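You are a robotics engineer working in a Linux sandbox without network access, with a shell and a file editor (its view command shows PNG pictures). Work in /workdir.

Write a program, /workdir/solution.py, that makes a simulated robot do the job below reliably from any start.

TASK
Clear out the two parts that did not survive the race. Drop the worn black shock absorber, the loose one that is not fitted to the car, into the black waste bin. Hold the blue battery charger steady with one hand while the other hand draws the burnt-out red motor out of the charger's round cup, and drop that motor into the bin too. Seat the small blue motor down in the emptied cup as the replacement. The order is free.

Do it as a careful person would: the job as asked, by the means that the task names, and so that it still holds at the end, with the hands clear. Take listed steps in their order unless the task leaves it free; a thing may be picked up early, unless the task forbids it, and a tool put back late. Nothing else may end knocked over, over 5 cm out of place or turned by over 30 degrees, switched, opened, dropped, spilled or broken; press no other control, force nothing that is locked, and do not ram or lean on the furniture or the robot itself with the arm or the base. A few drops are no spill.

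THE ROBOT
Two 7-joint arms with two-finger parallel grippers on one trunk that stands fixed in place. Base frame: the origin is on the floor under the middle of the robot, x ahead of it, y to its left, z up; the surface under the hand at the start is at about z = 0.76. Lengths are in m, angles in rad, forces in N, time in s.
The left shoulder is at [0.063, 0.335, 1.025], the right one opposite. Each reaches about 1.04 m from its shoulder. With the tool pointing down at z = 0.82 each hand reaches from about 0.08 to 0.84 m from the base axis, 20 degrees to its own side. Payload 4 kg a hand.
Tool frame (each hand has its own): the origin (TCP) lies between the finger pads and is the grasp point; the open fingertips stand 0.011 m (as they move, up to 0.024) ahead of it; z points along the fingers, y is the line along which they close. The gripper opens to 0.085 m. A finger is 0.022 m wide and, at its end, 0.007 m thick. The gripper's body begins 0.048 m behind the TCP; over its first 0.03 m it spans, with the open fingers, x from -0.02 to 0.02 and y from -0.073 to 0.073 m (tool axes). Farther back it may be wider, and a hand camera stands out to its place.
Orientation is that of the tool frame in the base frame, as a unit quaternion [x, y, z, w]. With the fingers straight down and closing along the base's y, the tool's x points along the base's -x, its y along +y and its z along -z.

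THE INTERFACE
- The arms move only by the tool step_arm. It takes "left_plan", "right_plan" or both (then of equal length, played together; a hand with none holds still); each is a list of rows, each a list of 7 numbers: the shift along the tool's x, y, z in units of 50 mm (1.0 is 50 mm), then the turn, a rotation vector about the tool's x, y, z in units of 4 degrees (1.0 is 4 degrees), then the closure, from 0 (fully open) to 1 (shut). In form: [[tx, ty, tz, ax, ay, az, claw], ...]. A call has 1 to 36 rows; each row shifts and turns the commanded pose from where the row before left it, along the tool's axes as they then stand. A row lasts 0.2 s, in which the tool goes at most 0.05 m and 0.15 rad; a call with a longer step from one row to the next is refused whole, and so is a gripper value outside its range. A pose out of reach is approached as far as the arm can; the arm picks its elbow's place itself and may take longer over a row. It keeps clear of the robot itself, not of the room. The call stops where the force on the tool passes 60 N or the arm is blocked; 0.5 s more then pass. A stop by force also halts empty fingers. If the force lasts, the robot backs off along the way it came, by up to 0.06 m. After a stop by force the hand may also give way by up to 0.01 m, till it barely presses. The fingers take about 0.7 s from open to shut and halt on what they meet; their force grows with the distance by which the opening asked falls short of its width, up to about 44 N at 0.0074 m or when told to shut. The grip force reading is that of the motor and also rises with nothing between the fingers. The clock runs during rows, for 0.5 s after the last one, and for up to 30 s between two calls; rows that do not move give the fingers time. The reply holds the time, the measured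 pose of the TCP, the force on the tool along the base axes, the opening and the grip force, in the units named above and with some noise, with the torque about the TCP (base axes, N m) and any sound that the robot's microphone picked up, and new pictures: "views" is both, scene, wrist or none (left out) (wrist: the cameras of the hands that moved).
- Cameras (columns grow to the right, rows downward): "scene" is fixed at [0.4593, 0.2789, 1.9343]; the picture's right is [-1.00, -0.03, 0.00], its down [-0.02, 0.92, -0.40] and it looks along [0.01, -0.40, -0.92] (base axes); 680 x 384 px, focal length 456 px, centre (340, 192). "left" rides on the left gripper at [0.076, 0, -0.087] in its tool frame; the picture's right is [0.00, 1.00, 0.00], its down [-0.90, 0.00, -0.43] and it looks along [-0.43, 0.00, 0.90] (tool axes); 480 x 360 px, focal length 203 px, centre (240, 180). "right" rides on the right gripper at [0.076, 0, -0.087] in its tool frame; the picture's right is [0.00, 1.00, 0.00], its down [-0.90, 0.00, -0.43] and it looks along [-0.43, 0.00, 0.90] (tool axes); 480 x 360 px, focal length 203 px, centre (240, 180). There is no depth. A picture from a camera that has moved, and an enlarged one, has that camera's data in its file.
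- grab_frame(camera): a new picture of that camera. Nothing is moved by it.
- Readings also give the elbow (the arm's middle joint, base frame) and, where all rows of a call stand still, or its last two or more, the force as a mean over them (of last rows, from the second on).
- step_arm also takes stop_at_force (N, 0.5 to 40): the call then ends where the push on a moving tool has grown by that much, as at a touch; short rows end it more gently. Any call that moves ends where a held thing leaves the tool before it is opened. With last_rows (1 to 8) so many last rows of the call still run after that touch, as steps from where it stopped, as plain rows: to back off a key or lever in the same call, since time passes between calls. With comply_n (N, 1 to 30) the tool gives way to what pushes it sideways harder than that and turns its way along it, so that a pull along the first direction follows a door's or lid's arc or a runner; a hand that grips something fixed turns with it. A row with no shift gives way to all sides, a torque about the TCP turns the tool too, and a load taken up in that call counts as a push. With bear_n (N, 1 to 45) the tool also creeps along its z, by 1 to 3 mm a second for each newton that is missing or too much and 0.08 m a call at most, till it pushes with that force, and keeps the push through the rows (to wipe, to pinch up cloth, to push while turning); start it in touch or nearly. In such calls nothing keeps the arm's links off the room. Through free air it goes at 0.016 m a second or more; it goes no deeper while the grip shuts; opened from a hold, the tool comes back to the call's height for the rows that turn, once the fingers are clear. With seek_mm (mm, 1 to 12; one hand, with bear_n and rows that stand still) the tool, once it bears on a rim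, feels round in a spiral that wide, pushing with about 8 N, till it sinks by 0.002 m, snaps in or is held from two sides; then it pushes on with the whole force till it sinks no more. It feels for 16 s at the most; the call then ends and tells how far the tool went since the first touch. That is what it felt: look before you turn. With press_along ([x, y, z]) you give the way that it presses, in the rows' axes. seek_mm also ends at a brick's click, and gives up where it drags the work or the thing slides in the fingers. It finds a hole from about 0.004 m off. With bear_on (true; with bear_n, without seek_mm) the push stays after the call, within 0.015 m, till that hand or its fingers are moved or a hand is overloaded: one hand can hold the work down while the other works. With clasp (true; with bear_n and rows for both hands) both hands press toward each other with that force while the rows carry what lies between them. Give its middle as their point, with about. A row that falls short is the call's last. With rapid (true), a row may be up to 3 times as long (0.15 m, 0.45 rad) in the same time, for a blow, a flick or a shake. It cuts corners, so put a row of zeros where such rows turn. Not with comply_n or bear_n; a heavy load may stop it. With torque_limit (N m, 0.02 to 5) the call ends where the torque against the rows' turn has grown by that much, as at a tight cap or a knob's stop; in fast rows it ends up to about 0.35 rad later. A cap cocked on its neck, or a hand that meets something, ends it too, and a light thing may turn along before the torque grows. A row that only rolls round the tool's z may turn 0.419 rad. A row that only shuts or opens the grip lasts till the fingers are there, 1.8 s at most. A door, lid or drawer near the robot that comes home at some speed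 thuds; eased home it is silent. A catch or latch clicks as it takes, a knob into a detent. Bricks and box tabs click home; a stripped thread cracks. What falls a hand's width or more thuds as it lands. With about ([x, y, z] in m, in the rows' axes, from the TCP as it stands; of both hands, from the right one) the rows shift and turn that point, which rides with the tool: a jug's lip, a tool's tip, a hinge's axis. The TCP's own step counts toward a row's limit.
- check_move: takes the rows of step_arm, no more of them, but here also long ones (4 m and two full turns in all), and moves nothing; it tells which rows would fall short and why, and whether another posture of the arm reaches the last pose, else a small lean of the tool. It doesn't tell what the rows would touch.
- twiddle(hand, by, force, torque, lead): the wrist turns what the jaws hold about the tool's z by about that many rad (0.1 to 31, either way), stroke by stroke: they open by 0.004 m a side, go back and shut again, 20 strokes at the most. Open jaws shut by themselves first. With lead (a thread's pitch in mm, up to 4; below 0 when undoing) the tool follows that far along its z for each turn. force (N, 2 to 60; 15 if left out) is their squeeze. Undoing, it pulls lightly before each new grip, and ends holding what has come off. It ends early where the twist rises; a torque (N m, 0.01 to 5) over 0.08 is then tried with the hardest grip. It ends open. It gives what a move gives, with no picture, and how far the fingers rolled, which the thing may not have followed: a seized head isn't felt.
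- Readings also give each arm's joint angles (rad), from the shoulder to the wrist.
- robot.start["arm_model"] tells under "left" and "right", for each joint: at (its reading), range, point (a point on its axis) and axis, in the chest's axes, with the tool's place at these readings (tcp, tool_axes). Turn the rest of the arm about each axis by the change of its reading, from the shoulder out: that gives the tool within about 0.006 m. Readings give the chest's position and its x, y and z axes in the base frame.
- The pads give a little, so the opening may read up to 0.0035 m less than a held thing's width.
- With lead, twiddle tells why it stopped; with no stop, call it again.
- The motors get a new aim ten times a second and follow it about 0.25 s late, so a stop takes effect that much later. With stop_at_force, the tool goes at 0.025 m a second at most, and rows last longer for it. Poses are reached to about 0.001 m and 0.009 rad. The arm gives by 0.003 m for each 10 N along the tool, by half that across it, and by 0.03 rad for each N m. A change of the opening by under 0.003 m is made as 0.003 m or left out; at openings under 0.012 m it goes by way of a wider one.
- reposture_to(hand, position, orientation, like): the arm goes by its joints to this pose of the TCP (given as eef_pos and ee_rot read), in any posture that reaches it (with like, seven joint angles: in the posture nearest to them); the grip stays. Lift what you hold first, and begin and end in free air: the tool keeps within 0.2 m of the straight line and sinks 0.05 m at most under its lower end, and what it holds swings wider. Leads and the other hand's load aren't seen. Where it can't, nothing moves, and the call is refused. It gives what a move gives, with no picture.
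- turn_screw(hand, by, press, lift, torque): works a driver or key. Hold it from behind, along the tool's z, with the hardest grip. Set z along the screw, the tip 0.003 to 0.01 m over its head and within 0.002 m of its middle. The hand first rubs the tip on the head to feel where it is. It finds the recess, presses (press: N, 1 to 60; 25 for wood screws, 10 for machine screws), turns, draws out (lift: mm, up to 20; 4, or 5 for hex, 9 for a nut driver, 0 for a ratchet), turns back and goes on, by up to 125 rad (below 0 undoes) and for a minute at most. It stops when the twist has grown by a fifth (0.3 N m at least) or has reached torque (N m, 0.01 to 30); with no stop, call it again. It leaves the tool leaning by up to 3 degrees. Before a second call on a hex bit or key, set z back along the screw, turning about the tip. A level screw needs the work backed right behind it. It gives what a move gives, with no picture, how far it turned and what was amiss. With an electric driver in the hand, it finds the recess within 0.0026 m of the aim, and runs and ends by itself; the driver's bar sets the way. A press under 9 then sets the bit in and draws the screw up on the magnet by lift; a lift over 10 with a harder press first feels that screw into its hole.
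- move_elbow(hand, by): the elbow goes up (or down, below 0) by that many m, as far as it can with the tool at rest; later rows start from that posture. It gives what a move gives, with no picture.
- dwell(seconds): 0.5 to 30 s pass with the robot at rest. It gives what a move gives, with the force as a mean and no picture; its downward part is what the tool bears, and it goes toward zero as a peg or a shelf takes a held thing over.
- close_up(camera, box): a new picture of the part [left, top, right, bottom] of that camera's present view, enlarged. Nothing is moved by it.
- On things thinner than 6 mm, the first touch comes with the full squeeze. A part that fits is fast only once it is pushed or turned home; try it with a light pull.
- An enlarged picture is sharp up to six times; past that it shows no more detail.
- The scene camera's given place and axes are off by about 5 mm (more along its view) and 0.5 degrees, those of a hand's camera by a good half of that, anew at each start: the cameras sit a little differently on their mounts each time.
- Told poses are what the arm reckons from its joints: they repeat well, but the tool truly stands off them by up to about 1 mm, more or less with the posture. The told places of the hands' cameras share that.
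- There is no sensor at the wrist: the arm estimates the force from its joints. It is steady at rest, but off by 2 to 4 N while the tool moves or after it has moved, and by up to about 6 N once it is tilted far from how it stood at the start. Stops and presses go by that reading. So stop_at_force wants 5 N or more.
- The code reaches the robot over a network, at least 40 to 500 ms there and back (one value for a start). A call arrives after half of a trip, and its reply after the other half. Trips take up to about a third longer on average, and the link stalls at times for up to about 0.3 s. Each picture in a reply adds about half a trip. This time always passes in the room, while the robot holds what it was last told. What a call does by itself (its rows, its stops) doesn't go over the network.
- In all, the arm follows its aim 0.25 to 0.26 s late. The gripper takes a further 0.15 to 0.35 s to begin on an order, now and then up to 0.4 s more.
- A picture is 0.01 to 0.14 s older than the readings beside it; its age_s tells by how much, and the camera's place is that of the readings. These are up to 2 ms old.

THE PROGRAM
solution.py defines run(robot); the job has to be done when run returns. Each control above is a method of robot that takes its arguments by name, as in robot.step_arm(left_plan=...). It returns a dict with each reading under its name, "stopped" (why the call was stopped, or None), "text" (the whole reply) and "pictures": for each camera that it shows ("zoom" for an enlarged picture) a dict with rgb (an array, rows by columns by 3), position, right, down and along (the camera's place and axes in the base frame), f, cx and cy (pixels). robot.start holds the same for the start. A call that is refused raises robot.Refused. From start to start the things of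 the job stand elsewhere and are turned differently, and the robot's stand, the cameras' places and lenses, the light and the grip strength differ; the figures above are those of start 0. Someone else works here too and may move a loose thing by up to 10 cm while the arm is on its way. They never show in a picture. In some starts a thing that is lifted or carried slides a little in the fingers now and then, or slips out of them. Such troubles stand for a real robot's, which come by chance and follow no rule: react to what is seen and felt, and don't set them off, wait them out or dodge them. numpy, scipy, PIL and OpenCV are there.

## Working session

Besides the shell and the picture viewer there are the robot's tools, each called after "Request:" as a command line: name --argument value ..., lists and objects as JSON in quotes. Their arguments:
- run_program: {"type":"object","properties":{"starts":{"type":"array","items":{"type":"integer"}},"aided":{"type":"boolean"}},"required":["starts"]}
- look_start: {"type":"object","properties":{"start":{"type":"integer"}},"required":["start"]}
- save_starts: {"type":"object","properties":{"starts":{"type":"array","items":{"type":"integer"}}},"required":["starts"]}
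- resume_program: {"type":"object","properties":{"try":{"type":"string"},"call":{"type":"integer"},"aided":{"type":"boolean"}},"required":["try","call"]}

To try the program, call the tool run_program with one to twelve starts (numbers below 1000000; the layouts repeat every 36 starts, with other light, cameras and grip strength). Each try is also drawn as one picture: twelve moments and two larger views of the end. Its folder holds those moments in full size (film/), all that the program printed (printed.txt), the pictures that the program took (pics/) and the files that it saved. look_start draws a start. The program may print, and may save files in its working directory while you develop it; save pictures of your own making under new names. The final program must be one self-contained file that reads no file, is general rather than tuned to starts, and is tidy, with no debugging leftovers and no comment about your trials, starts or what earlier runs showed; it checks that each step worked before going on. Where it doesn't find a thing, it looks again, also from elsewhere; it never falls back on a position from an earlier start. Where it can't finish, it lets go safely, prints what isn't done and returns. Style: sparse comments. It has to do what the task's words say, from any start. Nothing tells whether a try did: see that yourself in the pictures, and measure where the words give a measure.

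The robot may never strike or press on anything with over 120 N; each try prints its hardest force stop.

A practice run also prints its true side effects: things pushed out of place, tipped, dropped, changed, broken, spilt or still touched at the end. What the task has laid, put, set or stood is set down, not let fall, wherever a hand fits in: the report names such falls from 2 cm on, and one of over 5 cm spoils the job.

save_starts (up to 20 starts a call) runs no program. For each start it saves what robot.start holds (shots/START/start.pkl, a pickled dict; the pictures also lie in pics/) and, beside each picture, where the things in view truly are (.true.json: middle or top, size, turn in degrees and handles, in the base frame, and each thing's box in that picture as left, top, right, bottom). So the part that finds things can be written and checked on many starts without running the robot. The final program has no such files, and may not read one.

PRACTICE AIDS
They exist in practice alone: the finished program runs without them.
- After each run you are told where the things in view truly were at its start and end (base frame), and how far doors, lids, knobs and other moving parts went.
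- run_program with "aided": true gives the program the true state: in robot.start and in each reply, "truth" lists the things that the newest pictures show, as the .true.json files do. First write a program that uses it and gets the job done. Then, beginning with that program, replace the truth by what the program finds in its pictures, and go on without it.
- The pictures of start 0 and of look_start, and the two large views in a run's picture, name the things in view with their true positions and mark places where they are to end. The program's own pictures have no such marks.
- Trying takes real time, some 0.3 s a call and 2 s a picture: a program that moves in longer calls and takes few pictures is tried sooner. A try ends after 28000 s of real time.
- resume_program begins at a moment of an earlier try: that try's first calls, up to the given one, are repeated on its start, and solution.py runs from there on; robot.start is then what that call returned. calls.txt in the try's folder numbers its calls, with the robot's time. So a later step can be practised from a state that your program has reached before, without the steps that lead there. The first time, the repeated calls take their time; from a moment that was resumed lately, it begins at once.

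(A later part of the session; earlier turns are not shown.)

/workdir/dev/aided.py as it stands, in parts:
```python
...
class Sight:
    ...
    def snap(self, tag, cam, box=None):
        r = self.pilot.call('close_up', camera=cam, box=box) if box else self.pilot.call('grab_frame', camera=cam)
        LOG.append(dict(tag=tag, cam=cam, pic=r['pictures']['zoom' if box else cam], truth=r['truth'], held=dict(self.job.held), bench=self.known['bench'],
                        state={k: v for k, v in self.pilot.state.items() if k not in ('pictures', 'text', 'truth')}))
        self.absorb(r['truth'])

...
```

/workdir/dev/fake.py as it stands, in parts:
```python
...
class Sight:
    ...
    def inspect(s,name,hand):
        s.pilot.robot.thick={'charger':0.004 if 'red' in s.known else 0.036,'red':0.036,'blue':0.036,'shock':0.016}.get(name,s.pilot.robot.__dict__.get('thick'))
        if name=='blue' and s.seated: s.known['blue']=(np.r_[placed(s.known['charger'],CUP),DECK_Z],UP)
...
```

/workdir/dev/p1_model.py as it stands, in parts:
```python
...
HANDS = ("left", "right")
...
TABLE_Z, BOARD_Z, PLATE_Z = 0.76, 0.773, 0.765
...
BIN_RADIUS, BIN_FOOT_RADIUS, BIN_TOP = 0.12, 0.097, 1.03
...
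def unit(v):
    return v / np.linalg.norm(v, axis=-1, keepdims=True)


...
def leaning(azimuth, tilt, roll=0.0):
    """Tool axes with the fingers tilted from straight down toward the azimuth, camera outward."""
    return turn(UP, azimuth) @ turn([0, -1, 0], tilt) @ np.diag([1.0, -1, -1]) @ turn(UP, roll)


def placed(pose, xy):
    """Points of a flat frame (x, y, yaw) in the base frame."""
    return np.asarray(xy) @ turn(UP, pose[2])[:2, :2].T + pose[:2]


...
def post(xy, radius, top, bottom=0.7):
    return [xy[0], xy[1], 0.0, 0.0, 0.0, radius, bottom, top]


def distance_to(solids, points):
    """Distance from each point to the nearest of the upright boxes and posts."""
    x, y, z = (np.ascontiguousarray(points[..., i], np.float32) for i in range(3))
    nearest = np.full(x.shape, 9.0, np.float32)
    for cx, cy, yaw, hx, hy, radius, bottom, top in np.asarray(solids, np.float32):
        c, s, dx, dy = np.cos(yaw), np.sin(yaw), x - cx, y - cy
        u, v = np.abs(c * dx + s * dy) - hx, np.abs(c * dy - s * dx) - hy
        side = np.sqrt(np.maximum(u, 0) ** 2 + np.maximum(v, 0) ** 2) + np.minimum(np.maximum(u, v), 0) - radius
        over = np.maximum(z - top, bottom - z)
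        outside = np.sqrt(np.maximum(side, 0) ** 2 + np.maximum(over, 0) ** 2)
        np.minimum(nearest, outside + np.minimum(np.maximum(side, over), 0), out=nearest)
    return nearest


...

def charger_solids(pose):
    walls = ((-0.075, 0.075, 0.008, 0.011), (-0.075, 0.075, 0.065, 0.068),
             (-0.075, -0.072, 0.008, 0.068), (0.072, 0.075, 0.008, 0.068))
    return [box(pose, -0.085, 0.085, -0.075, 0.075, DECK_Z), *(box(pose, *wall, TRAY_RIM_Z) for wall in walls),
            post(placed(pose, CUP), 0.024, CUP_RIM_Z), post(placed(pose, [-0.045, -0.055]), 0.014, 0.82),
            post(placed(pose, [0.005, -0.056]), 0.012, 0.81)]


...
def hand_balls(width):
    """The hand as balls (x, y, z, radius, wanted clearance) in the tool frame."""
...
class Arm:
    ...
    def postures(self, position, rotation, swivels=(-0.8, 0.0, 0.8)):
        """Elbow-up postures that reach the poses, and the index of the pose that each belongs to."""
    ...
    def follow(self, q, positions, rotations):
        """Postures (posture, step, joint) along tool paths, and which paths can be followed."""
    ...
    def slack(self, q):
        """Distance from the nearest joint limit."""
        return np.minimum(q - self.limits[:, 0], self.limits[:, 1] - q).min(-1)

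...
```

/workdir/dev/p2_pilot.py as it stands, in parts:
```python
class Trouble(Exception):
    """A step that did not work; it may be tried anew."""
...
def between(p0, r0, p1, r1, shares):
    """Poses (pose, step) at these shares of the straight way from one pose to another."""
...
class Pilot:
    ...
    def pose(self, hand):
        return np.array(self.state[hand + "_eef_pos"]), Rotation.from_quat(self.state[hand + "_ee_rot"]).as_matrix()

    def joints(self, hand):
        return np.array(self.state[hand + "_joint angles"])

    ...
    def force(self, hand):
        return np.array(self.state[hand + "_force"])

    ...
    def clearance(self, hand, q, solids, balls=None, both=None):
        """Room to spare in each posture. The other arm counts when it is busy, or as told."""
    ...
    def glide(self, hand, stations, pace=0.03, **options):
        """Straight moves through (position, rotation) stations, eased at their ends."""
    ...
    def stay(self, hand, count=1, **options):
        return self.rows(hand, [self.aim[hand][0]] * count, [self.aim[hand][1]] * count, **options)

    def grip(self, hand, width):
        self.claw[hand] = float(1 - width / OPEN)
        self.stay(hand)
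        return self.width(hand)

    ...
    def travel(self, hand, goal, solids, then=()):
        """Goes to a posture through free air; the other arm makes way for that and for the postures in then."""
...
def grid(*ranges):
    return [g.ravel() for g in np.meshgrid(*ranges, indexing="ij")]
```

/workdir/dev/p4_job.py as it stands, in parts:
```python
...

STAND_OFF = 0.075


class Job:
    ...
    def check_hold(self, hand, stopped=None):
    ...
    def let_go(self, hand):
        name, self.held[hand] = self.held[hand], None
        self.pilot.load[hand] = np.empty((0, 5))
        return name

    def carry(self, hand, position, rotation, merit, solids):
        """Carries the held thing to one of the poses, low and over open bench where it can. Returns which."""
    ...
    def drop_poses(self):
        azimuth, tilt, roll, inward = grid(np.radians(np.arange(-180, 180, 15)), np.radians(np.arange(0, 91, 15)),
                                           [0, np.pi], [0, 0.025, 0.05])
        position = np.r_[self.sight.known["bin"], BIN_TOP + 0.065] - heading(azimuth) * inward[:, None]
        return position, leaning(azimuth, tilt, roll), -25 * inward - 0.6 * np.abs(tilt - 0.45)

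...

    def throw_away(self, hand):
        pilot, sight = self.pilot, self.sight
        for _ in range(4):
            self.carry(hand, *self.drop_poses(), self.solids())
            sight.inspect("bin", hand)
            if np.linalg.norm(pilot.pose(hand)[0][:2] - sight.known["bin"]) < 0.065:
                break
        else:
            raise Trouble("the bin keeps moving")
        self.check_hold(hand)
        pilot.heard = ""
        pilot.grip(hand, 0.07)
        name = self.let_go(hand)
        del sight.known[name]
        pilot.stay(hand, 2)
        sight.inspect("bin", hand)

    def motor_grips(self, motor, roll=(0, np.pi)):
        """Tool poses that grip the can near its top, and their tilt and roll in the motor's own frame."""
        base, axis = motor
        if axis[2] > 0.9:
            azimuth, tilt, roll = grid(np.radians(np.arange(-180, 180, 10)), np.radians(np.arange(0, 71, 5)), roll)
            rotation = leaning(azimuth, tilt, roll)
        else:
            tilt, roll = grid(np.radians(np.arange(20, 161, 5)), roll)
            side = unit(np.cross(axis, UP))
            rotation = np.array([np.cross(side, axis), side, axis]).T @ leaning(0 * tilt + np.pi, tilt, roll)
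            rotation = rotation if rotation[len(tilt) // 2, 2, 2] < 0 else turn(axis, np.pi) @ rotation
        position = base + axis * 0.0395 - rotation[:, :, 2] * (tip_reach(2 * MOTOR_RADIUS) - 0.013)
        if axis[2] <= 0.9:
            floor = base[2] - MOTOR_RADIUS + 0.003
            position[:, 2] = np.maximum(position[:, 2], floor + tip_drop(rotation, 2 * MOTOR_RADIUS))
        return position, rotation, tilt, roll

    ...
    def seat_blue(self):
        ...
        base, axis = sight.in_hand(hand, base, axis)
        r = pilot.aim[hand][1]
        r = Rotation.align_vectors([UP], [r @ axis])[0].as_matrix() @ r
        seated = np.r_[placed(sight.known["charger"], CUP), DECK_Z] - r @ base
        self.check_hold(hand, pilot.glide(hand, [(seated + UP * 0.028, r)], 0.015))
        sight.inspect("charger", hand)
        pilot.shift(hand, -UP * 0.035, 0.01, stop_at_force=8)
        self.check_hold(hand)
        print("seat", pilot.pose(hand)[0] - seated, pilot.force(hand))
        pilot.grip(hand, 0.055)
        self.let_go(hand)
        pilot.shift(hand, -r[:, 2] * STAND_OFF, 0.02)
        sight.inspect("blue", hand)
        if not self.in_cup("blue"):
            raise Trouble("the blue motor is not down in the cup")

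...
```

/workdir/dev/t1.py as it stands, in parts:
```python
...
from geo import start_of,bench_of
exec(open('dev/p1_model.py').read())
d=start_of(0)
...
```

```bash
cd /workdir; cat dev/aided.py dev/geo.py dev/mont.py dev/fake.py dev/allfake.sh
```

```text
import pickle, traceback, time
LOG = []


class Sight:
    def __init__(self, pilot):
        self.pilot = pilot; self.known = {}
        T = {t['name']: t for t in pilot.robot.start['truth']}
        s = T['shock absorber']; c = np.array(s['centre'][:2])
        self.known['bench'] = np.array([0.89, 0.027, 0]) if abs(s['yaw']) < 45 else np.r_[c - [0.056, 0.155], np.pi] if s['yaw'] > 0 else np.r_[c + [0.056, 0.155], 0]
        self.gone = set()
        self.absorb(pilot.robot.start['truth'], True)

    def absorb(self, truth, first=False):
        for t in truth:
            n = t['name']
            if n == 'waste bin': new, n = np.array(t['centre'][:2]), 'bin'
            elif n == 'battery charger': new, n = np.r_[t['centre'][:2], np.radians(t['yaw'])], 'charger'
            elif n == 'shock absorber': new, n = (np.array(t['centre']), heading(np.radians(t['yaw']))), 'shock'
            elif n == 'electric motor':
                c = np.array(t['centre'])
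                axis = UP
                if t['tilt'] > 20:
                    sh = min([u for u in truth if u['name'] == 'motor shaft'], key=lambda u: np.linalg.norm(c - u['centre']), default=None)
                    if sh is None or np.linalg.norm(c - sh['centre']) > 0.02: print('   no shaft', t); continue
                    axis = np.array(sh['axis'], float)
                if first: n = 'red' if c[2] > 0.82 else 'blue'
                else:
                    ns = [k for k in ('red', 'blue') if k in self.known]
                    if np.linalg.norm(c[:2] - self.known['bin']) < 0.11 and c[2] < 0.9:
                        if 'red' in self.known: print('   motor in bin'); 
                        continue
                    n = min(ns, key=lambda k: np.linalg.norm(self.known[k][0] - c))
                new = (c - axis * 0.027, axis)
            else: continue
            if not first and n not in self.known: continue
            if n in self.known:
                a, b = (np.ravel(v)[:2] for v in (self.known[n], new))
                if np.linalg.norm(a - b) > 0.008 and n not in self.job.held.values(): print('   MOVED', n, a, '->', t['centre'], t['yaw'], t['tilt'], 't', self.pilot.state['t'])
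            self.known[n] = new

    def snap(self, tag, cam, box=None):
        r = self.pilot.call('close_up', camera=cam, box=box) if box else self.pilot.call('grab_frame', camera=cam)
        LOG.append(dict(tag=tag, cam=cam, pic=r['pictures']['zoom' if box else cam], truth=r['truth'], held=dict(self.job.held), bench=self.known['bench'],
                        state={k: v for k, v in self.pilot.state.items() if k not in ('pictures', 'text', 'truth')}))
        self.absorb(r['truth'])

    def inspect(self, name, hand):
        self.snap(name, hand)
        if name == 'bin': self.snap(name, 'scene')
        elif name == 'charger': self.snap(name, hand, [100, 90, 380, 300])
        else: self.snap(name, hand, [160, 120, 320, 240])

    def lost(self, name, where):
        self.pilot.call('dwell', seconds=2)
        print('   LOST', name, where, self.pilot.state['t'])
        self.known[name] = (where, UP)
        self.snap('lost', 'scene')
        for h in HANDS: self.snap('lost', h)

    def in_hand(self, hand, base, axis):
        p, r = self.pilot.pose(hand)
        b = (self.known['blue'][0] - p) @ r
        t = [t for t in LOG[-1]['truth'] if t['name'] == 'electric motor' and np.linalg.norm(t['centre'] - p) < 0.06]
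        print('   in hand', np.round((self.known['blue'][0] - p - r @ base) * 1000, 1), t and t[0]['tilt'])
        return b, axis


def run(robot):
    job = Job(robot); job.sight.job = job
    call = job.pilot.call
    def loud(tool, **a):
        r = call(tool, **a)
        extra = [l for l in r['text'].split('\n') if l and not l.startswith(('left_', 'right_', 'chest', 't:', 'truth', 'left joints', 'right joints')) and 'cx and cy' not in l]
        if extra: print('   #', tool, job.pilot.state['t'], extra)
        return r
    job.pilot.call = loud
    try:
        for step in (job.clear_red, job.seat_blue, job.clear_shock):
            for attempt in range(3):
                try:
                    step(); print(step.__name__, 'ok', job.pilot.state['t'], round(time.process_time())); break
                except Trouble as e:
                    print(step.__name__, 'TROUBLE', e, job.pilot.state['t'])
                    if any(job.held.values()): return
    finally:
        pickle.dump(LOG, open('log.pkl', 'wb'))
import pickle, numpy as np, cv2, sys, json
sys.path.insert(0,'/workdir/dev')
from mont import mont
def proj(p,X):
    d=np.asarray(X)-p['position']; z=d@p['along']
    return np.stack([p['cx']+p['f']*(d@p['right'])/z,p['cy']+p['f']*(d@p['down'])/z],-1)
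def ray(p,u,v):
    d=p['along']+p['right']*(u-p['cx'])/p['f']+p['down']*(v-p['cy'])/p['f']; return d/np.linalg.norm(d)
def onz(p,u,v,z):
    d=ray(p,u,v); return p['position']+d*(z-p['position'][2])/d[2]
def tri(obs):
    A=np.zeros((3,3));b=np.zeros(3)
    for p,u,v in obs:
        d=ray(p,u,v);M=np.eye(3)-np.outer(d,d);A+=M;b+=M@p['position']
    return np.linalg.solve(A,b)
def loadpic(path):
    p={k:(np.array(v) if isinstance(v,list) else v) for k,v in json.load(open(path+'.json')).items()}
    p['rgb']=cv2.imread(path+'.png')[:,:,::-1].copy(); return p
def rectify(p,o,ex,ey,ur,vr,s,grid=None):
    u=np.arange(ur[0],ur[1],1/s); v=np.arange(vr[0],vr[1],1/s)
    U,V=np.meshgrid(u,v)
    X=np.array(o)+U[...,None]*np.array(ex)+V[...,None]*np.array(ey)
    uv=(proj(p,X)-0.5).astype(np.float32)
    im=cv2.remap(p['rgb'][:,:,::-1],uv[...,0],uv[...,1],cv2.INTER_CUBIC)
    if grid:
        im=(255*(im/255.)**0.7).astype(np.uint8)
        for k in np.arange(np.ceil(ur[0]/grid)*grid,ur[1],grid):
            x=int(round((k-ur[0])*s))
            for kk in np.arange(np.ceil(vr[0]/grid)*grid,vr[1],grid):
                y=int(round((kk-vr[0])*s)); cv2.circle(im,(x,y),1,(0,255,255),-1)
                cv2.putText(im,f'{kk*1000:.0f}',(0,y+4),0,0.35,(0,0,255),1)
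            cv2.putText(im,f'{k*1000:.0f}',(x-10,12),0,0.35,(0,0,255),1)
    return im

def truth_of(s):
    T={}
    for c in ('scene','left','right'):
        for th in json.load(open(f'/workdir/shots/{s}/pics/000_{c}.true.json'))['things']:
            if 'size' in th: T[(th['name'],tuple(th.get('centre',th.get('top'))))]=th
    out={}
    for (n,c),th in T.items():
        if n=='electric motor': n='red' if c[2]>0.82 else 'blue'
        out[n]=th
    return out
def bench_of(s):
    """true pose of the pit board's middle (x, y, yaw)"""
    if s%36==15: return np.array([0.89,0.027,0.])
    t=truth_of(s)['shock absorber']; c=np.array(t['centre'][:2])
    if t['yaw']>0: return np.r_[c-[0.056,0.155],np.pi]
    return np.r_[c+[0.056,0.155],0.]
def start_of(s): return pickle.load(open(f'/workdir/shots/{s}/start.pkl','rb'))
import sys, cv2, numpy as np
def mont(ims, cols, out, size=None):
    ims=[cv2.imread(i) if isinstance(i,str) else i for i in ims]
    if size: ims=[cv2.resize(i,(int(i.shape[1]*min(size[0]/i.shape[1],size[1]/i.shape[0])),int(i.shape[0]*min(size[0]/i.shape[1],size[1]/i.shape[0]))),interpolation=cv2.INTER_AREA if i.shape[1]>size[0] else cv2.INTER_CUBIC) for i in ims]
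    H=max(i.shape[0] for i in ims); W=max(i.shape[1] for i in ims)
    rows=(len(ims)+cols-1)//cols
    M=np.zeros((rows*H,cols*W,3),np.uint8)
    for k,i in enumerate(ims):
        if i.ndim==2: i=cv2.cvtColor(i,cv2.COLOR_GRAY2BGR)
        M[k//cols*H:k//cols*H+i.shape[0],k%cols*W:k%cols*W+i.shape[1]]=i
    cv2.imwrite(out,M)
if __name__=='__main__':
    mont(sys.argv[3:],int(sys.argv[2]),sys.argv[1])
"""Kinematic stand-in for the robot, to test the planner offline."""
import sys,time,copy; sys.path.insert(0,'/workdir/dev')
from geo import start_of,bench_of,truth_of
src=''.join(open('/workdir/dev/'+f).read() for f in ('p1_model.py','p2_pilot.py','p4_job.py'))
exec(src)
class Fake:
    class Refused(Exception): pass
    def __init__(s,n):
        s.start=start_of(n); s.n=n
        s.A={h:Arm(s.start['arm_model'][h],np.array(s.start['chest position']),np.array(s.start['chest axes'])) for h in HANDS}
        s.q={h:np.array(s.start[h+'_joint angles']) for h in HANDS}; s.w={h:0.085 for h in HANDS}
        s.cmd={h:[v[0] for v in s.A[h].forward(s.q[h])[:2]] for h in HANDS}; s.calls=0; s.minroom=9
    def reply(s,stopped=None):
        d={'stopped':stopped,'text':'','t':s.calls}; s.calls+=1
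        for h in HANDS:
            p,r,_,_=s.A[h].forward(s.q[h])
            d.update({h+'_eef_pos':p[0],h+'_ee_rot':Rotation.from_matrix(r[0]).as_quat(),h+'_joint angles':s.q[h],h+'_width':s.w[h],h+'_force':[0,0,0]})
        return d
    def step_arm(s,left_plan=None,right_plan=None,**k):
        h='left' if left_plan else 'right'; plan=left_plan or right_plan
        for i,row in enumerate(plan):
            assert np.linalg.norm(row[:3])<=1.0 and np.radians(4*np.linalg.norm(row[3:6]))<=0.15, row
            p,r=s.cmd[h]; p=p+r@np.array(row[:3])*0.05; r=r@Rotation.from_rotvec(np.radians(4*np.array(row[3:6]))).as_matrix(); s.cmd[h]=[p,r]
            q,ok=s.A[h].inverse(s.q[h][None],p[None],r[None],4); s.q[h]=q[0]
            if not ok[0]: print('      SHORT',h,q[0].round(2))
            s.w[h]=0.085*(1-row[6])
            if row[6]==1: s.w[h]=s.thick
        return s.reply()
    def reposture_to(s,hand,position,orientation,like):
        s.q[hand]=np.array(like); s.cmd[hand]=[np.array(position),Rotation.from_quat(orientation).as_matrix()]
        return s.reply()
class Sight:
    def __init__(s,pilot):
        n=pilot.robot.n; T=truth_of(n); c=T['battery charger']; s.pilot=pilot
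        s.known={'bench':bench_of(n),'bin':np.array(T['waste bin']['centre'][:2]),'charger':np.r_[c['centre'][:2],np.radians(c['yaw'])],
          'red':(np.array(T['red']['centre'])-UP*0.027,UP),'blue':(np.array(T['blue']['centre'])-UP*0.027,UP),
          'shock':(np.array(T['shock absorber']['centre']),heading(np.radians(T['shock absorber']['yaw'])))}
        s.seated=False
    def inspect(s,name,hand):
        s.pilot.robot.thick={'charger':0.004 if 'red' in s.known else 0.036,'red':0.036,'blue':0.036,'shock':0.016}.get(name,s.pilot.robot.__dict__.get('thick'))
        if name=='blue' and s.seated: s.known['blue']=(np.r_[placed(s.known['charger'],CUP),DECK_Z],UP)
    def in_hand(s,hand,b,a): s.seated=True; return b,a
def desc(r):
    z=r.rotation[:,2]
    return f"{r.hand[0]} az{np.degrees(np.arctan2(z[1],z[0])):.0f} t{np.degrees(np.arccos(min(1,-z[2]))):.0f}{'v' if r.rotation[2,0]<-0.05 else ''} w{r.width*1000:.0f} m{r.merit:.1f}"
if __name__=='__main__':
    import builtins
    for n in (map(int,sys.argv[1:]) if len(sys.argv)>1 else range(36)):
        t=time.time(); job=Job(Fake(n)); out=[]
        gi=job.go_in
        job.go_in=lambda r:(out.append(desc(r)),gi(r))
        print=lambda *a:None if a[0]=='seat' else builtins.print(*a)
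        for step in (job.clear_red,job.seat_blue,job.clear_shock):
            try: step()
            except Trouble as e: out.append(f'!!{step.__name__}: {e}'); job.let_go('left'); job.let_go('right')
        print(n,' | '.join(out),f'calls {job.pilot.robot.calls} {time.time()-t:.0f}s')
export OMP_NUM_THREADS=1 OPENBLAS_NUM_THREADS=1; cd /workdir; python3 dev/fake.py $(seq 0 17) > /tmp/f1.txt 2>&1 & python3 dev/fake.py $(seq 18 35) > /tmp/f2.txt 2>&1; wait; cat /tmp/f1.txt /tmp/f2.txt
```

```bash
cd /workdir; python3 dev/mont.py v/a.png 2 start0/pics/000_scene.png shots/15/pics/000_scene.png shots/15/pics/000_left.png shots/15/pics/000_right.png; ls shots/15/pics; cat shots/15/pics/000_scene.true.json | python3 -c "import json,sys; d=json.load(sys.stdin); [print({k:v for k,v in t.items()}) for t in d['things']]"
```

```text
000_left.json
000_left.png
000_left.true.json
000_right.json
000_right.png
000_right.true.json
000_scene.json
000_scene.png
000_scene.true.json
{'name': 'shock absorber', 'centre': [0.783, -0.101, 0.769], 'size': [0.061, 0.022, 0.016], 'yaw': 3.0, 'tilt': 55, 'foot_top_z': [0.752, 0.786], 'box': [454, 345, 482, 356]}
{'name': 'waste bin', 'centre': [0.408, -0.281, 0.895], 'size': [0.24, 0.24, 0.27], 'yaw': 65.0, 'tilt': 0, 'foot_top_z': [0.76, 1.03], 'box': [181, 214, 319, 384]}
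{'name': 'battery charger', 'centre': [0.508, 0.066, 0.79], 'size': [0.17, 0.15, 0.06], 'yaw': -38.0, 'tilt': 0, 'foot_top_z': [0.76, 0.82], 'box': [323, 260, 410, 317]}
{'name': 'electric motor', 'centre': [0.537, 0.014, 0.829], 'size': [0.036, 0.036, 0.054], 'yaw': -38.0, 'tilt': 0, 'foot_top_z': [0.802, 0.856], 'box': [362, 269, 378, 288]}
{'name': 'electric motor', 'centre': [0.919, 0.164, 0.8], 'size': [0.036, 0.036, 0.054], 'yaw': -56.0, 'tilt': 0, 'foot_top_z': [0.773, 0.827], 'box': [535, 279, 553, 305]}
{'name': 'charger motor cup', 'top': [0.537, 0.014, 0.802], 'size': [0.04, 0.04], 'yaw': -38.0}
{'name': 'charger mode dial', 'centre': [0.439, 0.052, 0.81], 'handles': [[0.439, 0.052, 0.812]], 'moves': 'turns', 'axis': [0.0, 0.0, -1.0], 'pivot': [0.439, 0.052, 0.802], 'now': 0.0, 'shut_open': [0.0, 120.0], 'box': [332, 271, 342, 280]}
{'name': 'charger start key', 'centre': [0.478, 0.02, 0.802], 'handles': [[0.478, 0.02, 0.803]], 'moves': 'slides', 'axis': [0.0, 0.0, -1.0], 'now': -0.0, 'shut_open': [0.0, 0.002]}
```

View /workdir/v/a.png

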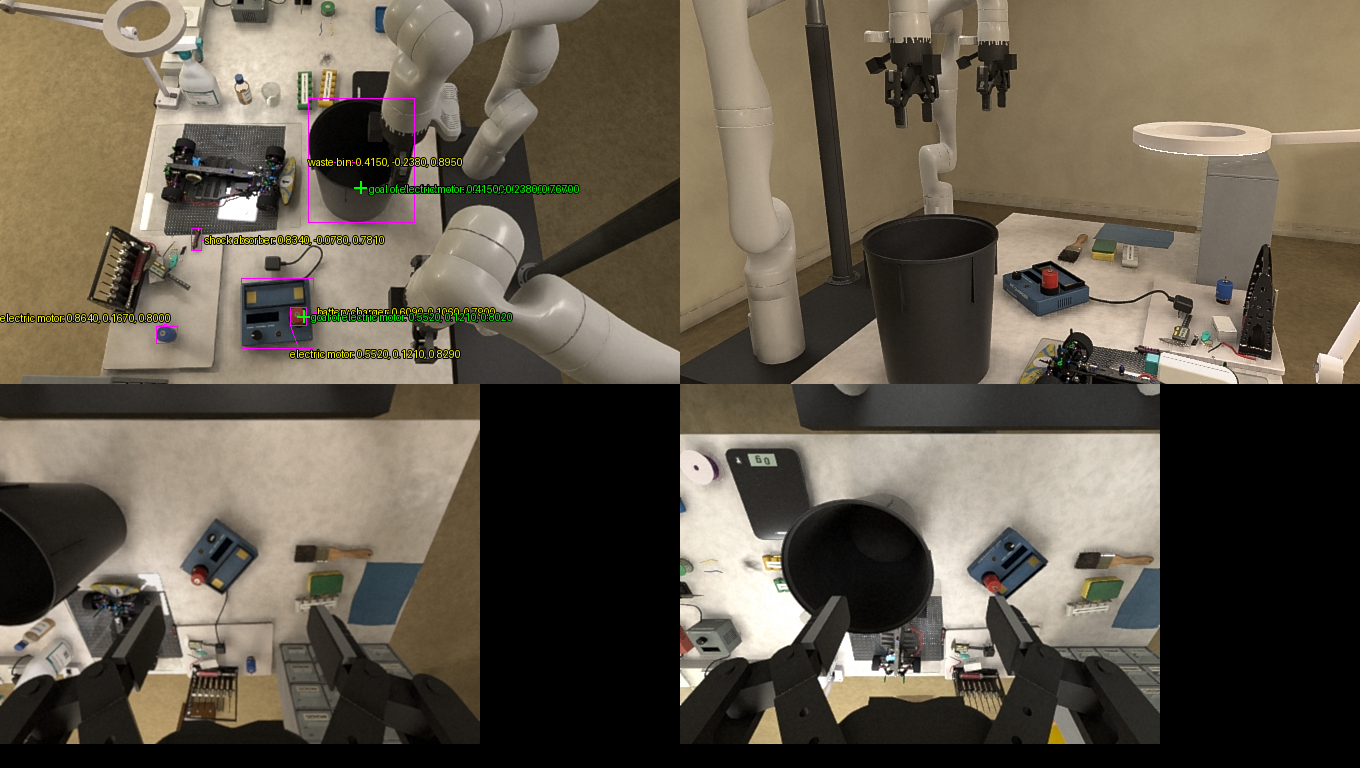

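```bash
cd /workdir; python3 - <<'E'
import re
p='dev/p1_model.py'; s=open(p).read()
s=s.replace('''    """Distance from each point to the nearest of the upright boxes and posts."""''','''    """Distance from each point to the nearest of the upright boxes, posts and tubes (radius below 0)."""''')
s=s.replace('''        side = np.sqrt(np.maximum(u, 0) ** 2 + np.maximum(v, 0) ** 2) + np.minimum(np.maximum(u, v), 0) - radius
''','''        side = np.sqrt(np.maximum(u, 0) ** 2 + np.maximum(v, 0) ** 2) + np.minimum(np.maximum(u, v), 0) - abs(radius)
        side = side if radius >= 0 else np.abs(side) - 0.012
''')
s=s.replace('''def charger_solids(pose):''','''def bin_wall_solids(xy):
    return [post(xy, -0.117, BIN_TOP + 0.005, 0.97), post(xy, -0.112, 0.97, 0.9), post(xy, -0.106, 0.9)]


def charger_solids(pose):''')
open(p,'w').write(s)
p='dev/p4_job.py'; s=open(p).read()
a=s.index('    def throw_away'); b=s.index('    def motor_grips')
s=s[:a]+'''    def lower_into_bin(self, hand):
        """Goes as deep into the bin as the hand has room, for a short fall."""
        pilot, middle = self.pilot, self.sight.known["bin"]
        (p, r), arm = pilot.aim[hand], pilot.arms[hand]
        dx, dy, z = grid(np.arange(-0.03, 0.031, 0.01), np.arange(-0.03, 0.031, 0.01), np.arange(0.86, p[2], 0.02))
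        goals = np.c_[middle[0] + dx, middle[1] + dy, z]
        trail, good = arm.follow(np.tile(pilot.joints(hand), (len(z), 1)), *between(p, r, goals, r, np.arange(1, 11) / 10))
        solids = self.solids(("bin",)) + bin_wall_solids(middle)
        room = np.minimum(pilot.clearance(hand, trail, solids).min(1),
                          pilot.clearance(hand, trail, solids, hand_balls(0.05)).min(1))
        good &= (room > 0) & (arm.slack(trail).min(1) > 0.05)
        if good.any():
            cost = z + 1.5 * np.hypot(dx, dy) - 4 * np.minimum(room, 0.01)
            self.check_hold(hand, pilot.glide(hand, [(goals[good][np.argmin(cost[good])], r)]))
        return p, r

    def throw_away(self, hand):
        pilot, sight = self.pilot, self.sight
        for _ in range(4):
            self.carry(hand, *self.drop_poses(), self.solids())
            sight.inspect("bin", hand)
            if np.linalg.norm(pilot.pose(hand)[0][:2] - sight.known["bin"]) < 0.065:
                break
        else:
            raise Trouble("the bin keeps moving")
        above = self.lower_into_bin(hand)
        self.check_hold(hand)
        pilot.heard = ""
        pilot.grip(hand, 0.05)
        name = self.let_go(hand)
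        del sight.known[name]
        pilot.stay(hand, 2)
        pilot.glide(hand, [above])
        sight.inspect("bin", hand)

    def look_at(self, point, hands=HANDS):
        """Brings a free hand's camera to where it looks steeply down on the point. Returns the hand."""
        pilot, solids, found = self.pilot, self.solids(), []
        azimuth, tilt, roll, distance = grid(np.radians(np.arange(0, 360, 30)), np.radians([0, 15, 30, 45, 60]),
                                             np.radians(np.arange(0, 360, 45)), [0.27, 0.35])
        rotation = leaning(azimuth, tilt, roll)
        line = rotation @ unit(np.array([-0.2, 0, 1]))
        eye = point - line * distance[:, None]
        clear = distance_to(solids, point + (eye - point)[:, None] * np.linspace(0.3, 1, 8)[:, None]).min(1)
        merit = -4 * line[:, 2] - 5 * distance + 25 * np.minimum(clear, 0.04)
        for hand in hands:
            q, index = pilot.arms[hand].postures(eye - rotation @ CAMERA, rotation, (0.0,))
            good = (pilot.arms[hand].slack(q) > 0.2) & (pilot.clearance(hand, q, solids) > 0.03) & (clear[index] > 0)
            score = merit[index] - 0.3 * np.linalg.norm(q - pilot.joints(hand), axis=1)
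            found += [(score[k], hand, q[k]) for k in np.flatnonzero(good)]
        for _, hand, q in sorted(found, key=lambda f: -f[0])[:3]:
            try:
                pilot.travel(hand, q, solids)
                return hand
            except Trouble:
                continue
        return None

'''+s[b:]
s=s.replace('STAND_OFF = 0.075','STAND_OFF = 0.075\nCAMERA = np.array([0.076, 0.0, -0.087])')
s=s.replace('''        print("seat", pilot.pose(hand)[0] - seated, pilot.force(hand))\n''','')
open(p,'w').write(s)
p='dev/aided.py'; s=open(p).read()
s=s.replace('LOG = []','LOG = []\nDBG = open("dbg.txt", "w")\ndef dbg(*a): print(*a, file=DBG, flush=True)')
s=s.replace("print('   no shaft', t); continue","continue").replace("print('   motor in bin'); ","dbg('   motor in bin')")
s=s.replace("print('   MOVED'","dbg('   MOVED'").replace("print('   LOST'","dbg('   LOST'").replace("print('   in hand'","dbg('   in hand'").replace("print('   #'","dbg('   #'").replace("print(step.__name__, 'ok'","dbg(step.__name__, 'ok'").replace("print(step.__name__, 'TROUBLE'","dbg(step.__name__, 'TROUBLE'")
s=s.replace("> 0.008 and n not in","> 0.003 and n not in").replace("'t', self.pilot.state['t'])","'t', self.pilot.state['t'], [self.pilot.pose(h)[0].round(3) for h in HANDS])")
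s=s.replace("""        for step in (job.clear_red, job.seat_blue, job.clear_shock):
""","""        for step in (job.clear_red, job.seat_blue, job.clear_shock):
            if step == job.seat_blue:
                h = job.look_at(np.r_[placed(job.sight.known['bench'], [-0.05, 0]), BOARD_Z])
                dbg('survey', h)
                if h: job.sight.snap('survey', h); job.sight.snap('survey', h, [80, 10, 400, 250])
""")
s=s.replace("if extra:","extra = [l[:150] for l in extra if 'taken' not in l]\n        if extra:")
s=s.replace("        self.snap(name, hand)\n","        dbg('inspect', name, hand, self.pilot.state['t'])\n        self.snap(name, hand)\n")
open(p,'w').write(s)
E
cat dev/p1_model.py dev/p2_pilot.py dev/p4_job.py dev/aided.py > solution.py; python3 dev/fake.py 0 8 1
```

```text
0 r az96 t25 w22 m5.9 | l az-150 t20 w60 m1.6 | l az-10 t20 w60 m1.5 | l az-65 t45 w36 m0.2 calls 49 15s
8 r az0 t0 w22 m6.2 | l az-60 t20 w60 m1.6 | l az-120 t25v w60 m1.1 | l az0 t0 w56 m2.1 calls 49 13s
1 l az3 t5v w22 m6.1 | r az80 t20 w60 m1.6 | l az-70 t20 w60 m1.6 | l az-65 t45 w36 m0.2 calls 50 13s
```

Request:
run_program --starts '[2,3,4,6,7,9,10,11]' --aided true

```text
start 2: the program ran to its end; ended at 128 s after 73 calls; force stops 0; side effects: none; picture: runs/009_start2/film.png
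truly, at the start (base frame, m): shock absorber middle [0.834, -0.028, 0.781], turned -90.0 degrees; waste bin middle [0.317, -0.235, 0.895], turned -164.0 degrees; battery charger middle [0.464, 0.124, 0.79], turned -157.0 degrees; electric motor middle [0.405, 0.123, 0.829], turned -157.0 degrees; electric motor middle [0.877, 0.17, 0.8], turned -43.0 degrees; charger motor cup top [0.405, 0.123, 0.802], turned -157.0 degrees; charger start key middle [0.438, 0.173, 0.802], slid to -0.0 (shut 0.0, open 0.002); charger mode dial middle [0.484, 0.191, 0.81], turned to 0.0 degrees (shut 0.0, open 120.0)
truly, at the end (base frame, m): shock absorber middle [0.345, -0.171, 0.772], turned -59.0 degrees; waste bin middle [0.316, -0.233, 0.895], turned -164.0 degrees; battery charger middle [0.464, 0.124, 0.79], turned -157.0 degrees; electric motor middle [0.274, -0.259, 0.782], turned -165.0 degrees; electric motor middle [0.405, 0.123, 0.829], turned -103.0 degrees; charger motor cup top [0.405, 0.123, 0.802], turned -157.0 degrees; charger plug middle [0.462, -0.033, 0.781], turned -90.0 degrees; battery charger cord middle [0.401, -0.009, 0.78]; kitchen scale middle [0.32, -0.5, 0.769], turned -90.0 degrees; battery pack middle [0.505, -0.52, 0.771], turned -94.0 degrees; front left car wheel middle [0.644, -0.276, 0.793], turned to -0.0 degrees (shut 0.0, open 360.0)
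truly, parts that move: charger start key slides from 0 (shut) to 2 (open) mm: -0 at the start, -0 to -0 on the way, -0 at the end; charger mode dial turns from 0 (shut) to 120 (open) degrees: 0 at the start, 0 to 0 on the way, 0 at the end; front right car wheel turns from 0 (shut) to 360 (open) degrees: -0 at the start, -0 to -0 on the way, -0 at the end; front suspension arm turns from 0 (shut) to 6 (open) degrees: -0 at the start, -0 to -0 on the way, -0 at the end; motor shaft turns from 0 (shut) to 360 (open) degrees: 0 at the start, -2 to 0 on the way, -0 at the end; front left car wheel turns from 0 (shut) to 360 (open) degrees: -0 at the start, -0 to -0 on the way, -0 at the end; front suspension arm turns from 0 (shut) to 6 (open) degrees: -0 at the start, -0 to -0 on the way, -0 at the end; front suspension arm turns from 0 (shut) to 6 (open) degrees: -0 at the start, -0 to -0 on the way, -0 at the end

start 3: the program ran to its end; ended at 163 s after 99 calls; force stops 0; side effects: none; picture: runs/009_start3/film.png
truly, at the start (base frame, m): shock absorber middle [0.834, -0.178, 0.781], turned -90.0 degrees; waste bin middle [0.277, -0.16, 0.895], turned 97.0 degrees; battery charger middle [0.579, 0.053, 0.79], turned -103.0 degrees; electric motor middle [0.545, 0.004, 0.829], turned -103.0 degrees; electric motor middle [0.811, 0.057, 0.8], turned -14.0 degrees; charger motor cup top [0.545, 0.004, 0.802], turned -103.0 degrees
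truly, at the end (base frame, m): shock absorber middle [0.807, -0.199, 0.769], turned 4.0 degrees; waste bin middle [0.26, -0.189, 0.895], turned 97.0 degrees; battery charger middle [0.579, 0.053, 0.79], turned -103.0 degrees; electric motor middle [0.546, 0.005, 0.829], turned -180.0 degrees; charger motor cup top [0.545, 0.004, 0.802], turned -103.0 degrees; charger start key middle [0.524, 0.061, 0.802], slid to -0.0 (shut 0.0, open 0.002); charger mode dial middle [0.537, 0.109, 0.81], turned to 0.0 degrees (shut 0.0, open 120.0); motor shaft middle [0.546, 0.005, 0.836], turned to -1.4 degrees (shut 0.0, open 360.0); paint brush middle [0.5, 0.29, 0.768], turned -90.0 degrees; sponge middle [0.59, 0.28, 0.776]; battery charger cord middle [0.717, -0.051, 0.791]; battery pack middle [0.668, 0.27, 0.771], turned -82.0 degrees; charger plug middle [0.837, -0.018, 0.794], turned -78.0 degrees; front right car wheel middle [0.656, -0.277, 0.793], turned to -0.0 degrees (shut 0.0, open 360.0); right steering hub middle [0.659, -0.293, 0.792], turned to -0.0 degrees (shut -18.0, open 18.0); digital caliper middle [0.843, -0.096, 0.782], turned -154.0 degrees
truly, parts that move: charger mode dial turns from 0 (shut) to 120 (open) degrees: 0 at the start, 0 to 0 on the way, 0 at the end; lower washers drawer slides from 0 (shut) to 125 (open) mm: 0 at the start, 0 to 0 on the way, 0 at the end; upper bearings drawer slides from 0 (shut) to 125 (open) mm: 0 at the start, 0 to 0 on the way, 0 at the end; upper washers drawer slides from 0 (shut) to 125 (open) mm: 0 at the start, 0 to 0 on the way, 0 at the end; motor shaft turns from 0 (shut) to 360 (open) degrees: -0 at the start, -1.4 to -0 on the way, -1.4 at the end; charger start key slides from 0 (shut) to 2 (open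) mm: -0 at the start, -0 to -0 on the way, -0 at the end; front right car wheel turns from 0 (shut) to 360 (open) degrees: -0 at the start, -0 to -0 on the way, -0 at the end; front suspension arm turns from 0 (shut) to 6 (open) degrees: -0 at the start, -0 to -0 on the way, -0 at the end

start 4: the program ran to its end; ended at 126 s after 70 calls; force stops 0; side effects: none; picture: runs/009_start4/film.png
truly, at the start (base frame, m): shock absorber middle [0.884, -0.078, 0.781], turned -90.0 degrees; waste bin middle [0.354, -0.206, 0.895], turned 104.0 degrees; battery charger middle [0.685, 0.027, 0.79], turned 9.0 degrees; electric motor middle [0.743, 0.014, 0.829], turned 9.0 degrees; electric motor middle [0.99, 0.169, 0.8], turned -31.0 degrees; charger motor cup top [0.743, 0.014, 0.802], turned 9.0 degrees
truly, at the end (base frame, m): shock absorber middle [0.375, -0.218, 0.772], turned 159.0 degrees; waste bin middle [0.331, -0.192, 0.895], turned 100.0 degrees; battery charger middle [0.685, 0.027, 0.79], turned 9.0 degrees; electric motor middle [0.304, -0.131, 0.782], turned -50.0 degrees; electric motor middle [0.781, 0.091, 0.778], turned -176.0 degrees; charger motor cup top [0.743, 0.014, 0.802], turned 9.0 degrees
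truly, parts that move: charger mode dial turns from 0 (shut) to 120 (open) degrees: 0 at the start, 0 to 0 on the way, 0 at the end; front right car wheel turns from 0 (shut) to 360 (open) degrees: -0 at the start, -0 to -0 on the way, -0 at the end; front suspension arm turns from 0 (shut) to 6 (open) degrees: -0 at the start, -0 to -0 on the way, -0 at the end; charger start key slides from 0 (shut) to 2 (open) mm: -0 at the start, -0 to -0 on the way, -0 at the end; front suspension arm turns from 0 (shut) to 6 (open) degrees: -0 at the start, -0 to -0 on the way, -0 at the end; front suspension arm turns from 0 (shut) to 6 (open) degrees: -0 at the start, -0 to -0 on the way, -0 at the end; front left car wheel turns from 0 (shut) to 360 (open) degrees: -0 at the start, -0 to -0 on the way, -0 at the end; motor shaft turns from 0 (shut) to 360 (open) degrees: -0 at the start, -2.6 to -0 on the way, -2.6 at the end

start 6: the program ran to its end; ended at 157 s after 78 calls; force stops 0; side effects: none; picture: runs/009_start6/film.png
truly, at the start (base frame, m): shock absorber middle [0.884, -0.128, 0.781], turned -90.0 degrees; waste bin middle [0.437, -0.133, 0.895], turned 53.0 degrees; battery charger middle [0.708, 0.027, 0.79], turned 95.0 degrees; electric motor middle [0.725, 0.084, 0.829], turned 95.0 degrees; electric motor middle [0.865, 0.17, 0.8], turned -91.0 degrees; charger motor cup top [0.725, 0.083, 0.802], turned 95.0 degrees
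truly, at the end (base frame, m): shock absorber middle [0.452, -0.122, 0.772], turned -159.0 degrees; waste bin middle [0.428, -0.154, 0.895], turned 52.0 degrees; battery charger middle [0.708, 0.027, 0.79], turned 95.0 degrees; electric motor middle [0.415, -0.182, 0.782], turned -8.0 degrees; electric motor middle [0.725, 0.084, 0.829], turned -91.0 degrees; charger motor cup top [0.725, 0.083, 0.802], turned 95.0 degrees; battery charger cord middle [0.733, 0.034, 0.808]; charger start key middle [0.762, 0.037, 0.802], slid to -0.0 (shut 0.0, open 0.002); charger mode dial middle [0.766, -0.013, 0.81], turned to 0.0 degrees (shut 0.0, open 120.0); charger plug middle [0.875, -0.006, 0.795], turned -91.0 degrees; battery pack middle [0.718, 0.32, 0.771], turned -82.0 degrees; sponge middle [0.64, 0.33, 0.776]; plastic pit board middle [0.94, 0.027, 0.767], turned -90.0 degrees; paint brush middle [0.55, 0.34, 0.768], turned -90.0 degrees; digital caliper middle [0.932, -0.037, 0.797], turned -91.0 degrees; wheel hex spacer middle [0.918, -0.071, 0.776], turned -90.0 degrees
truly, parts that move: front left car wheel turns from 0 (shut) to 360 (open) degrees: -0 at the start, -0 to -0 on the way, -0 at the end; front suspension arm turns from 0 (shut) to 6 (open) degrees: -0 at the start, -0 to -0 on the way, -0 at the end; front suspension arm turns from 0 (shut) to 6 (open) degrees: -0 at the start, -0 to -0 on the way, -0 at the end; front right car wheel turns from 0 (shut) to 360 (open) degrees: -0 at the start, -0 to -0 on the way, -0 at the end; spur gear turns from 0 (shut) to 360 (open) degrees: -0 at the start, -0 to -0 on the way, -0 at the end; charger mode dial turns from 0 (shut) to 120 (open) degrees: 0 at the start, 0 to 0 on the way, 0 at the end;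 charger start key slides from 0 (shut) to 2 (open) mm: -0 at the start, -0 to -0 on the way, -0 at the end; front suspension arm turns from 0 (shut) to 6 (open) degrees: -0 at the start, -0 to -0 on the way, -0 at the end

start 7: the program ran to its end; ended at 137 s after 75 calls; force stops 0; side effects: none; picture: runs/009_start7/film.png
truly, at the start (base frame, m): shock absorber middle [0.884, -0.028, 0.781], turned -90.0 degrees; waste bin middle [0.442, -0.132, 0.895], turned 141.0 degrees; battery charger middle [0.669, 0.129, 0.79], turned 179.0 degrees; electric motor middle [0.614, 0.151, 0.829], turned 179.0 degrees; electric motor middle [0.902, 0.224, 0.8], turned 92.0 degrees; charger motor cup top [0.614, 0.151, 0.802], turned 179.0 degrees
truly, at the end (base frame, m): shock absorber middle [0.382, -0.149, 0.772], turned 156.0 degrees; waste bin middle [0.411, -0.129, 0.895], turned 140.0 degrees; battery charger middle [0.669, 0.129, 0.79], turned 180.0 degrees; electric motor middle [0.384, -0.121, 0.782], turned 57.0 degrees; electric motor middle [0.613, 0.15, 0.829], turned 102.0 degrees; charger motor cup top [0.614, 0.151, 0.802], turned 180.0 degrees; battery charger cord middle [0.561, 0.006, 0.779]; charger plug middle [0.632, -0.014, 0.781], turned -89.0 degrees; front right car wheel middle [0.706, -0.127, 0.793], turned to -0.0 degrees (shut 0.0, open 360.0); front suspension arm middle [0.701, -0.162, 0.782], turned to -0.0 degrees (shut 0.0, open 6.0); front suspension arm middle [0.695, -0.241, 0.782], turned to -0.0 degrees (shut 0.0, open 6.0); front left car wheel middle [0.694, -0.276, 0.793], turned to -0.0 degrees (shut 0.0, open 360.0)
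truly, parts that move: charger mode dial turns from 0 (shut) to 120 (open) degrees: 0 at the start, 0 to 0 on the way, 0 at the end; front right car wheel turns from 0 (shut) to 360 (open) degrees: -0 at the start, -0 to -0 on the way, -0 at the end; front suspension arm turns from 0 (shut) to 6 (open) degrees: -0 at the start, -0 to -0 on the way, -0 at the end; motor shaft turns from 0 (shut) to 360 (open) degrees: 0 at the start, 0 to 0 on the way, 0 at the end; charger start key slides from 0 (shut) to 2 (open) mm: -0 at the start, -0 to -0 on the way, -0 at the end; motor shaft turns from 0 (shut) to 360 (open) degrees: 0 at the start, 0 to 0 on the way, 0 at the end; motor shaft turns from 0 (shut) to 360 (open) degrees: 0 at the start, 0 to 0 on the way, 0 at the end; front suspension arm turns from 0 (shut) to 6 (open) degrees: -0 at the start, -0 to -0 on the way, -0 at the end

start 9: the program ran to its end; ended at 161 s after 80 calls; force stops 0; side effects: none; picture: runs/009_start9/film.png
truly, at the start (base frame, m): shock absorber middle [0.884, -0.128, 0.781], turned -90.0 degrees; waste bin middle [0.378, -0.165, 0.895], turned 120.0 degrees; battery charger middle [0.643, -0.013, 0.79], turned -180.0 degrees; electric motor middle [0.588, 0.009, 0.829], turned -180.0 degrees; electric motor middle [0.932, 0.083, 0.8], turned -95.0 degrees; charger motor cup top [0.588, 0.009, 0.802], turned -180.0 degrees
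truly, at the end (base frame, m): shock absorber middle [0.447, -0.16, 0.772], turned -124.0 degrees; waste bin middle [0.378, -0.165, 0.895], turned 120.0 degrees; battery charger middle [0.643, -0.013, 0.79], turned -180.0 degrees; electric motor middle [0.358, -0.211, 0.782], turned 165.0 degrees; electric motor middle [0.589, 0.009, 0.829], turned -123.0 degrees; charger motor cup top [0.588, 0.008, 0.802], turned -180.0 degrees; charger start key middle [0.638, 0.042, 0.802], slid to -0.0 (shut 0.0, open 0.002); charger mode dial middle [0.688, 0.041, 0.81], turned to 0.0 degrees (shut 0.0, open 120.0); battery charger cord middle [0.536, -0.135, 0.778]; charger plug middle [0.607, -0.157, 0.781], turned -90.0 degrees; front right car wheel middle [0.706, -0.227, 0.793], turned to -0.0 degrees (shut 0.0, open 360.0); paint brush middle [0.55, 0.34, 0.768], turned -90.0 degrees; sponge middle [0.64, 0.33, 0.776]; front suspension arm middle [0.701, -0.262, 0.782], turned to -0.0 degrees (shut 0.0, open 6.0); battery pack middle [0.718, 0.32, 0.771], turned -82.0 degrees; small retaining clip middle [0.887, -0.148, 0.761], turned -90.0 degrees
truly, parts that move: charger mode dial turns from 0 (shut) to 120 (open) degrees: 0 at the start, 0 to 0 on the way, 0 at the end; charger start key slides from 0 (shut) to 2 (open) mm: -0 at the start, -0 to -0 on the way, -0 at the end; front right car wheel turns from 0 (shut) to 360 (open) degrees: -0 at the start, -0 to -0 on the way, -0 at the end; front suspension arm turns from 0 (shut) to 6 (open) degrees: -0 at the start, -0 to -0 on the way, -0 at the end; motor shaft turns from 0 (shut) to 360 (open) degrees: -0 at the start, -0 to 0.4 on the way, -0 at the end; upper bearings drawer slides from 0 (shut) to 125 (open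) mm: 0 at the start, 0 to 0 on the way, 0 at the end; lower washers drawer slides from 0 (shut) to 125 (open) mm: 0 at the start, 0 to 0 on the way, 0 at the end; lower bearings drawer slides from 0 (shut) to 125 (open) mm: 0 at the start, 0 to 0 on the way, 0 at the end

start 10: the program ran to its end; ended at 142 s after 91 calls; force stops 0; side effects: none; picture: runs/009_start10/film.png
truly, at the start (base frame, m): shock absorber middle [0.834, -0.078, 0.781], turned -90.0 degrees; waste bin middle [0.402, -0.286, 0.895], turned 89.0 degrees; battery charger middle [0.606, 0.071, 0.79], turned -149.0 degrees; electric motor middle [0.548, 0.061, 0.829], turned -149.0 degrees; electric motor middle [0.781, -0.026, 0.8], turned -4.0 degrees; charger motor cup top [0.548, 0.061, 0.802], turned -149.0 degrees
truly, at the end (base frame, m): shock absorber middle [0.405, -0.336, 0.772], turned -39.0 degrees; waste bin middle [0.408, -0.301, 0.895], turned 90.0 degrees; battery charger middle [0.606, 0.071, 0.79], turned -149.0 degrees; electric motor middle [0.376, -0.256, 0.782], turned -166.0 degrees; electric motor middle [0.548, 0.062, 0.829], turned 0.0 degrees; charger motor cup top [0.548, 0.061, 0.802], turned -149.0 degrees; front left car wheel middle [0.644, -0.326, 0.793], turned to -0.0 degrees (shut 0.0, open 360.0); front suspension arm middle [0.645, -0.291, 0.782], turned to -0.0 degrees (shut 0.0, open 6.0); front suspension arm middle [0.651, -0.212, 0.782], turned to -0.0 degrees (shut 0.0, open 6.0); front right car wheel middle [0.656, -0.177, 0.793], turned to -0.0 degrees (shut 0.0, open 360.0); kitchen scale middle [0.32, -0.55, 0.769], turned -90.0 degrees; battery pack middle [0.505, -0.57, 0.771], turned -94.0 degrees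; kitchen scale tare button middle [0.234, -0.605, 0.779], slid to -0.0 (shut 0.0, open 0.002); aerial nut middle [0.753, -0.258, 0.823], turned -90.0 degrees; battery pack middle [0.575, -0.56, 0.771], turned -87.0 degrees
truly, parts that move: charger mode dial turns from 0 (shut) to 120 (open) degrees: 0 at the start, 0 to 0 on the way, 0 at the end; charger start key slides from 0 (shut) to 2 (open) mm: -0 at the start, -0 to -0 on the way, -0 at the end; front right car wheel turns from 0 (shut) to 360 (open) degrees: -0 at the start, -0 to -0 on the way, -0 at the end; motor shaft turns from 0 (shut) to 360 (open) degrees: 0 at the start, -1.3 to 0.8 on the way, -0 at the end; front suspension arm turns from 0 (shut) to 6 (open) degrees: -0 at the start, -0 to -0 on the way, -0 at the end; upper washers drawer slides from 0 (shut) to 125 (open) mm: 0 at the start, 0 to 0 on the way, 0 at the end; lower washers drawer slides from 0 (shut) to 125 (open) mm: 0 at the start, 0 to 0 on the way, 0 at the end; upper wheel nuts drawer slides from 0 (shut) to 125 (open) mm: 0 at the start, 0 to 0 on the way, 0 at the end

start 11: the program ran to its end; ended at 124 s after 72 calls; force stops 0; side effects: charger plug tipped; picture: runs/009_start11/film.png
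truly, at the start (base frame, m): shock absorber middle [0.884, -0.078, 0.781], turned -90.0 degrees; waste bin middle [0.393, -0.214, 0.895], turned 35.0 degrees; battery charger middle [0.593, 0.116, 0.79], turned -50.0 degrees; electric motor middle [0.611, 0.06, 0.829], turned -50.0 degrees; electric motor middle [0.86, 0.194, 0.8], turned -19.0 degrees; charger motor cup top [0.611, 0.06, 0.802], turned -50.0 degrees; charger mode dial middle [0.523, 0.116, 0.81], turned to 0.0 degrees (shut 0.0, open 120.0)
truly, at the end (base frame, m): shock absorber middle [0.381, -0.267, 0.772], turned 84.0 degrees; waste bin middle [0.366, -0.204, 0.895], turned 36.0 degrees; battery charger middle [0.593, 0.116, 0.79], turned -50.0 degrees; electric motor middle [0.337, -0.142, 0.782], turned 88.0 degrees; electric motor middle [0.611, 0.06, 0.829], turned -19.0 degrees; charger motor cup top [0.611, 0.06, 0.802], turned -50.0 degrees; kitchen scale middle [0.37, -0.55, 0.769], turned -90.0 degrees; charger start key middle [0.554, 0.077, 0.802], slid to -0.0 (shut 0.0, open 0.002)
truly, parts that move: charger mode dial turns from 0 (shut) to 120 (open) degrees: 0 at the start, 0 to 0 on the way, 0 at the end; charger start key slides from 0 (shut) to 2 (open) mm: -0 at the start, -0 to -0 on the way, -0 at the end; front right car wheel turns from 0 (shut) to 360 (open) degrees: -0 at the start, -0 to -0 on the way, -0 at the end; lower washers drawer slides from 0 (shut) to 125 (open) mm: 0 at the start, 0 to 0 on the way, 0 at the end; motor shaft turns from 0 (shut) to 360 (open) degrees: -0 at the start, -2.8 to 0.5 on the way, -0 at the end; right steering hub turns from -18 (shut) to 18 (open) degrees: -0 at the start, -0 to -0 on the way, -0 at the end; upper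 bearings drawer slides from 0 (shut) to 125 (open) mm: 0 at the start, 0 to 0 on the way, 0 at the end; lower bearings drawer slides from 0 (shut) to 125 (open) mm: 0 at the start, 0 to 0 on the way, 0 at the end
```

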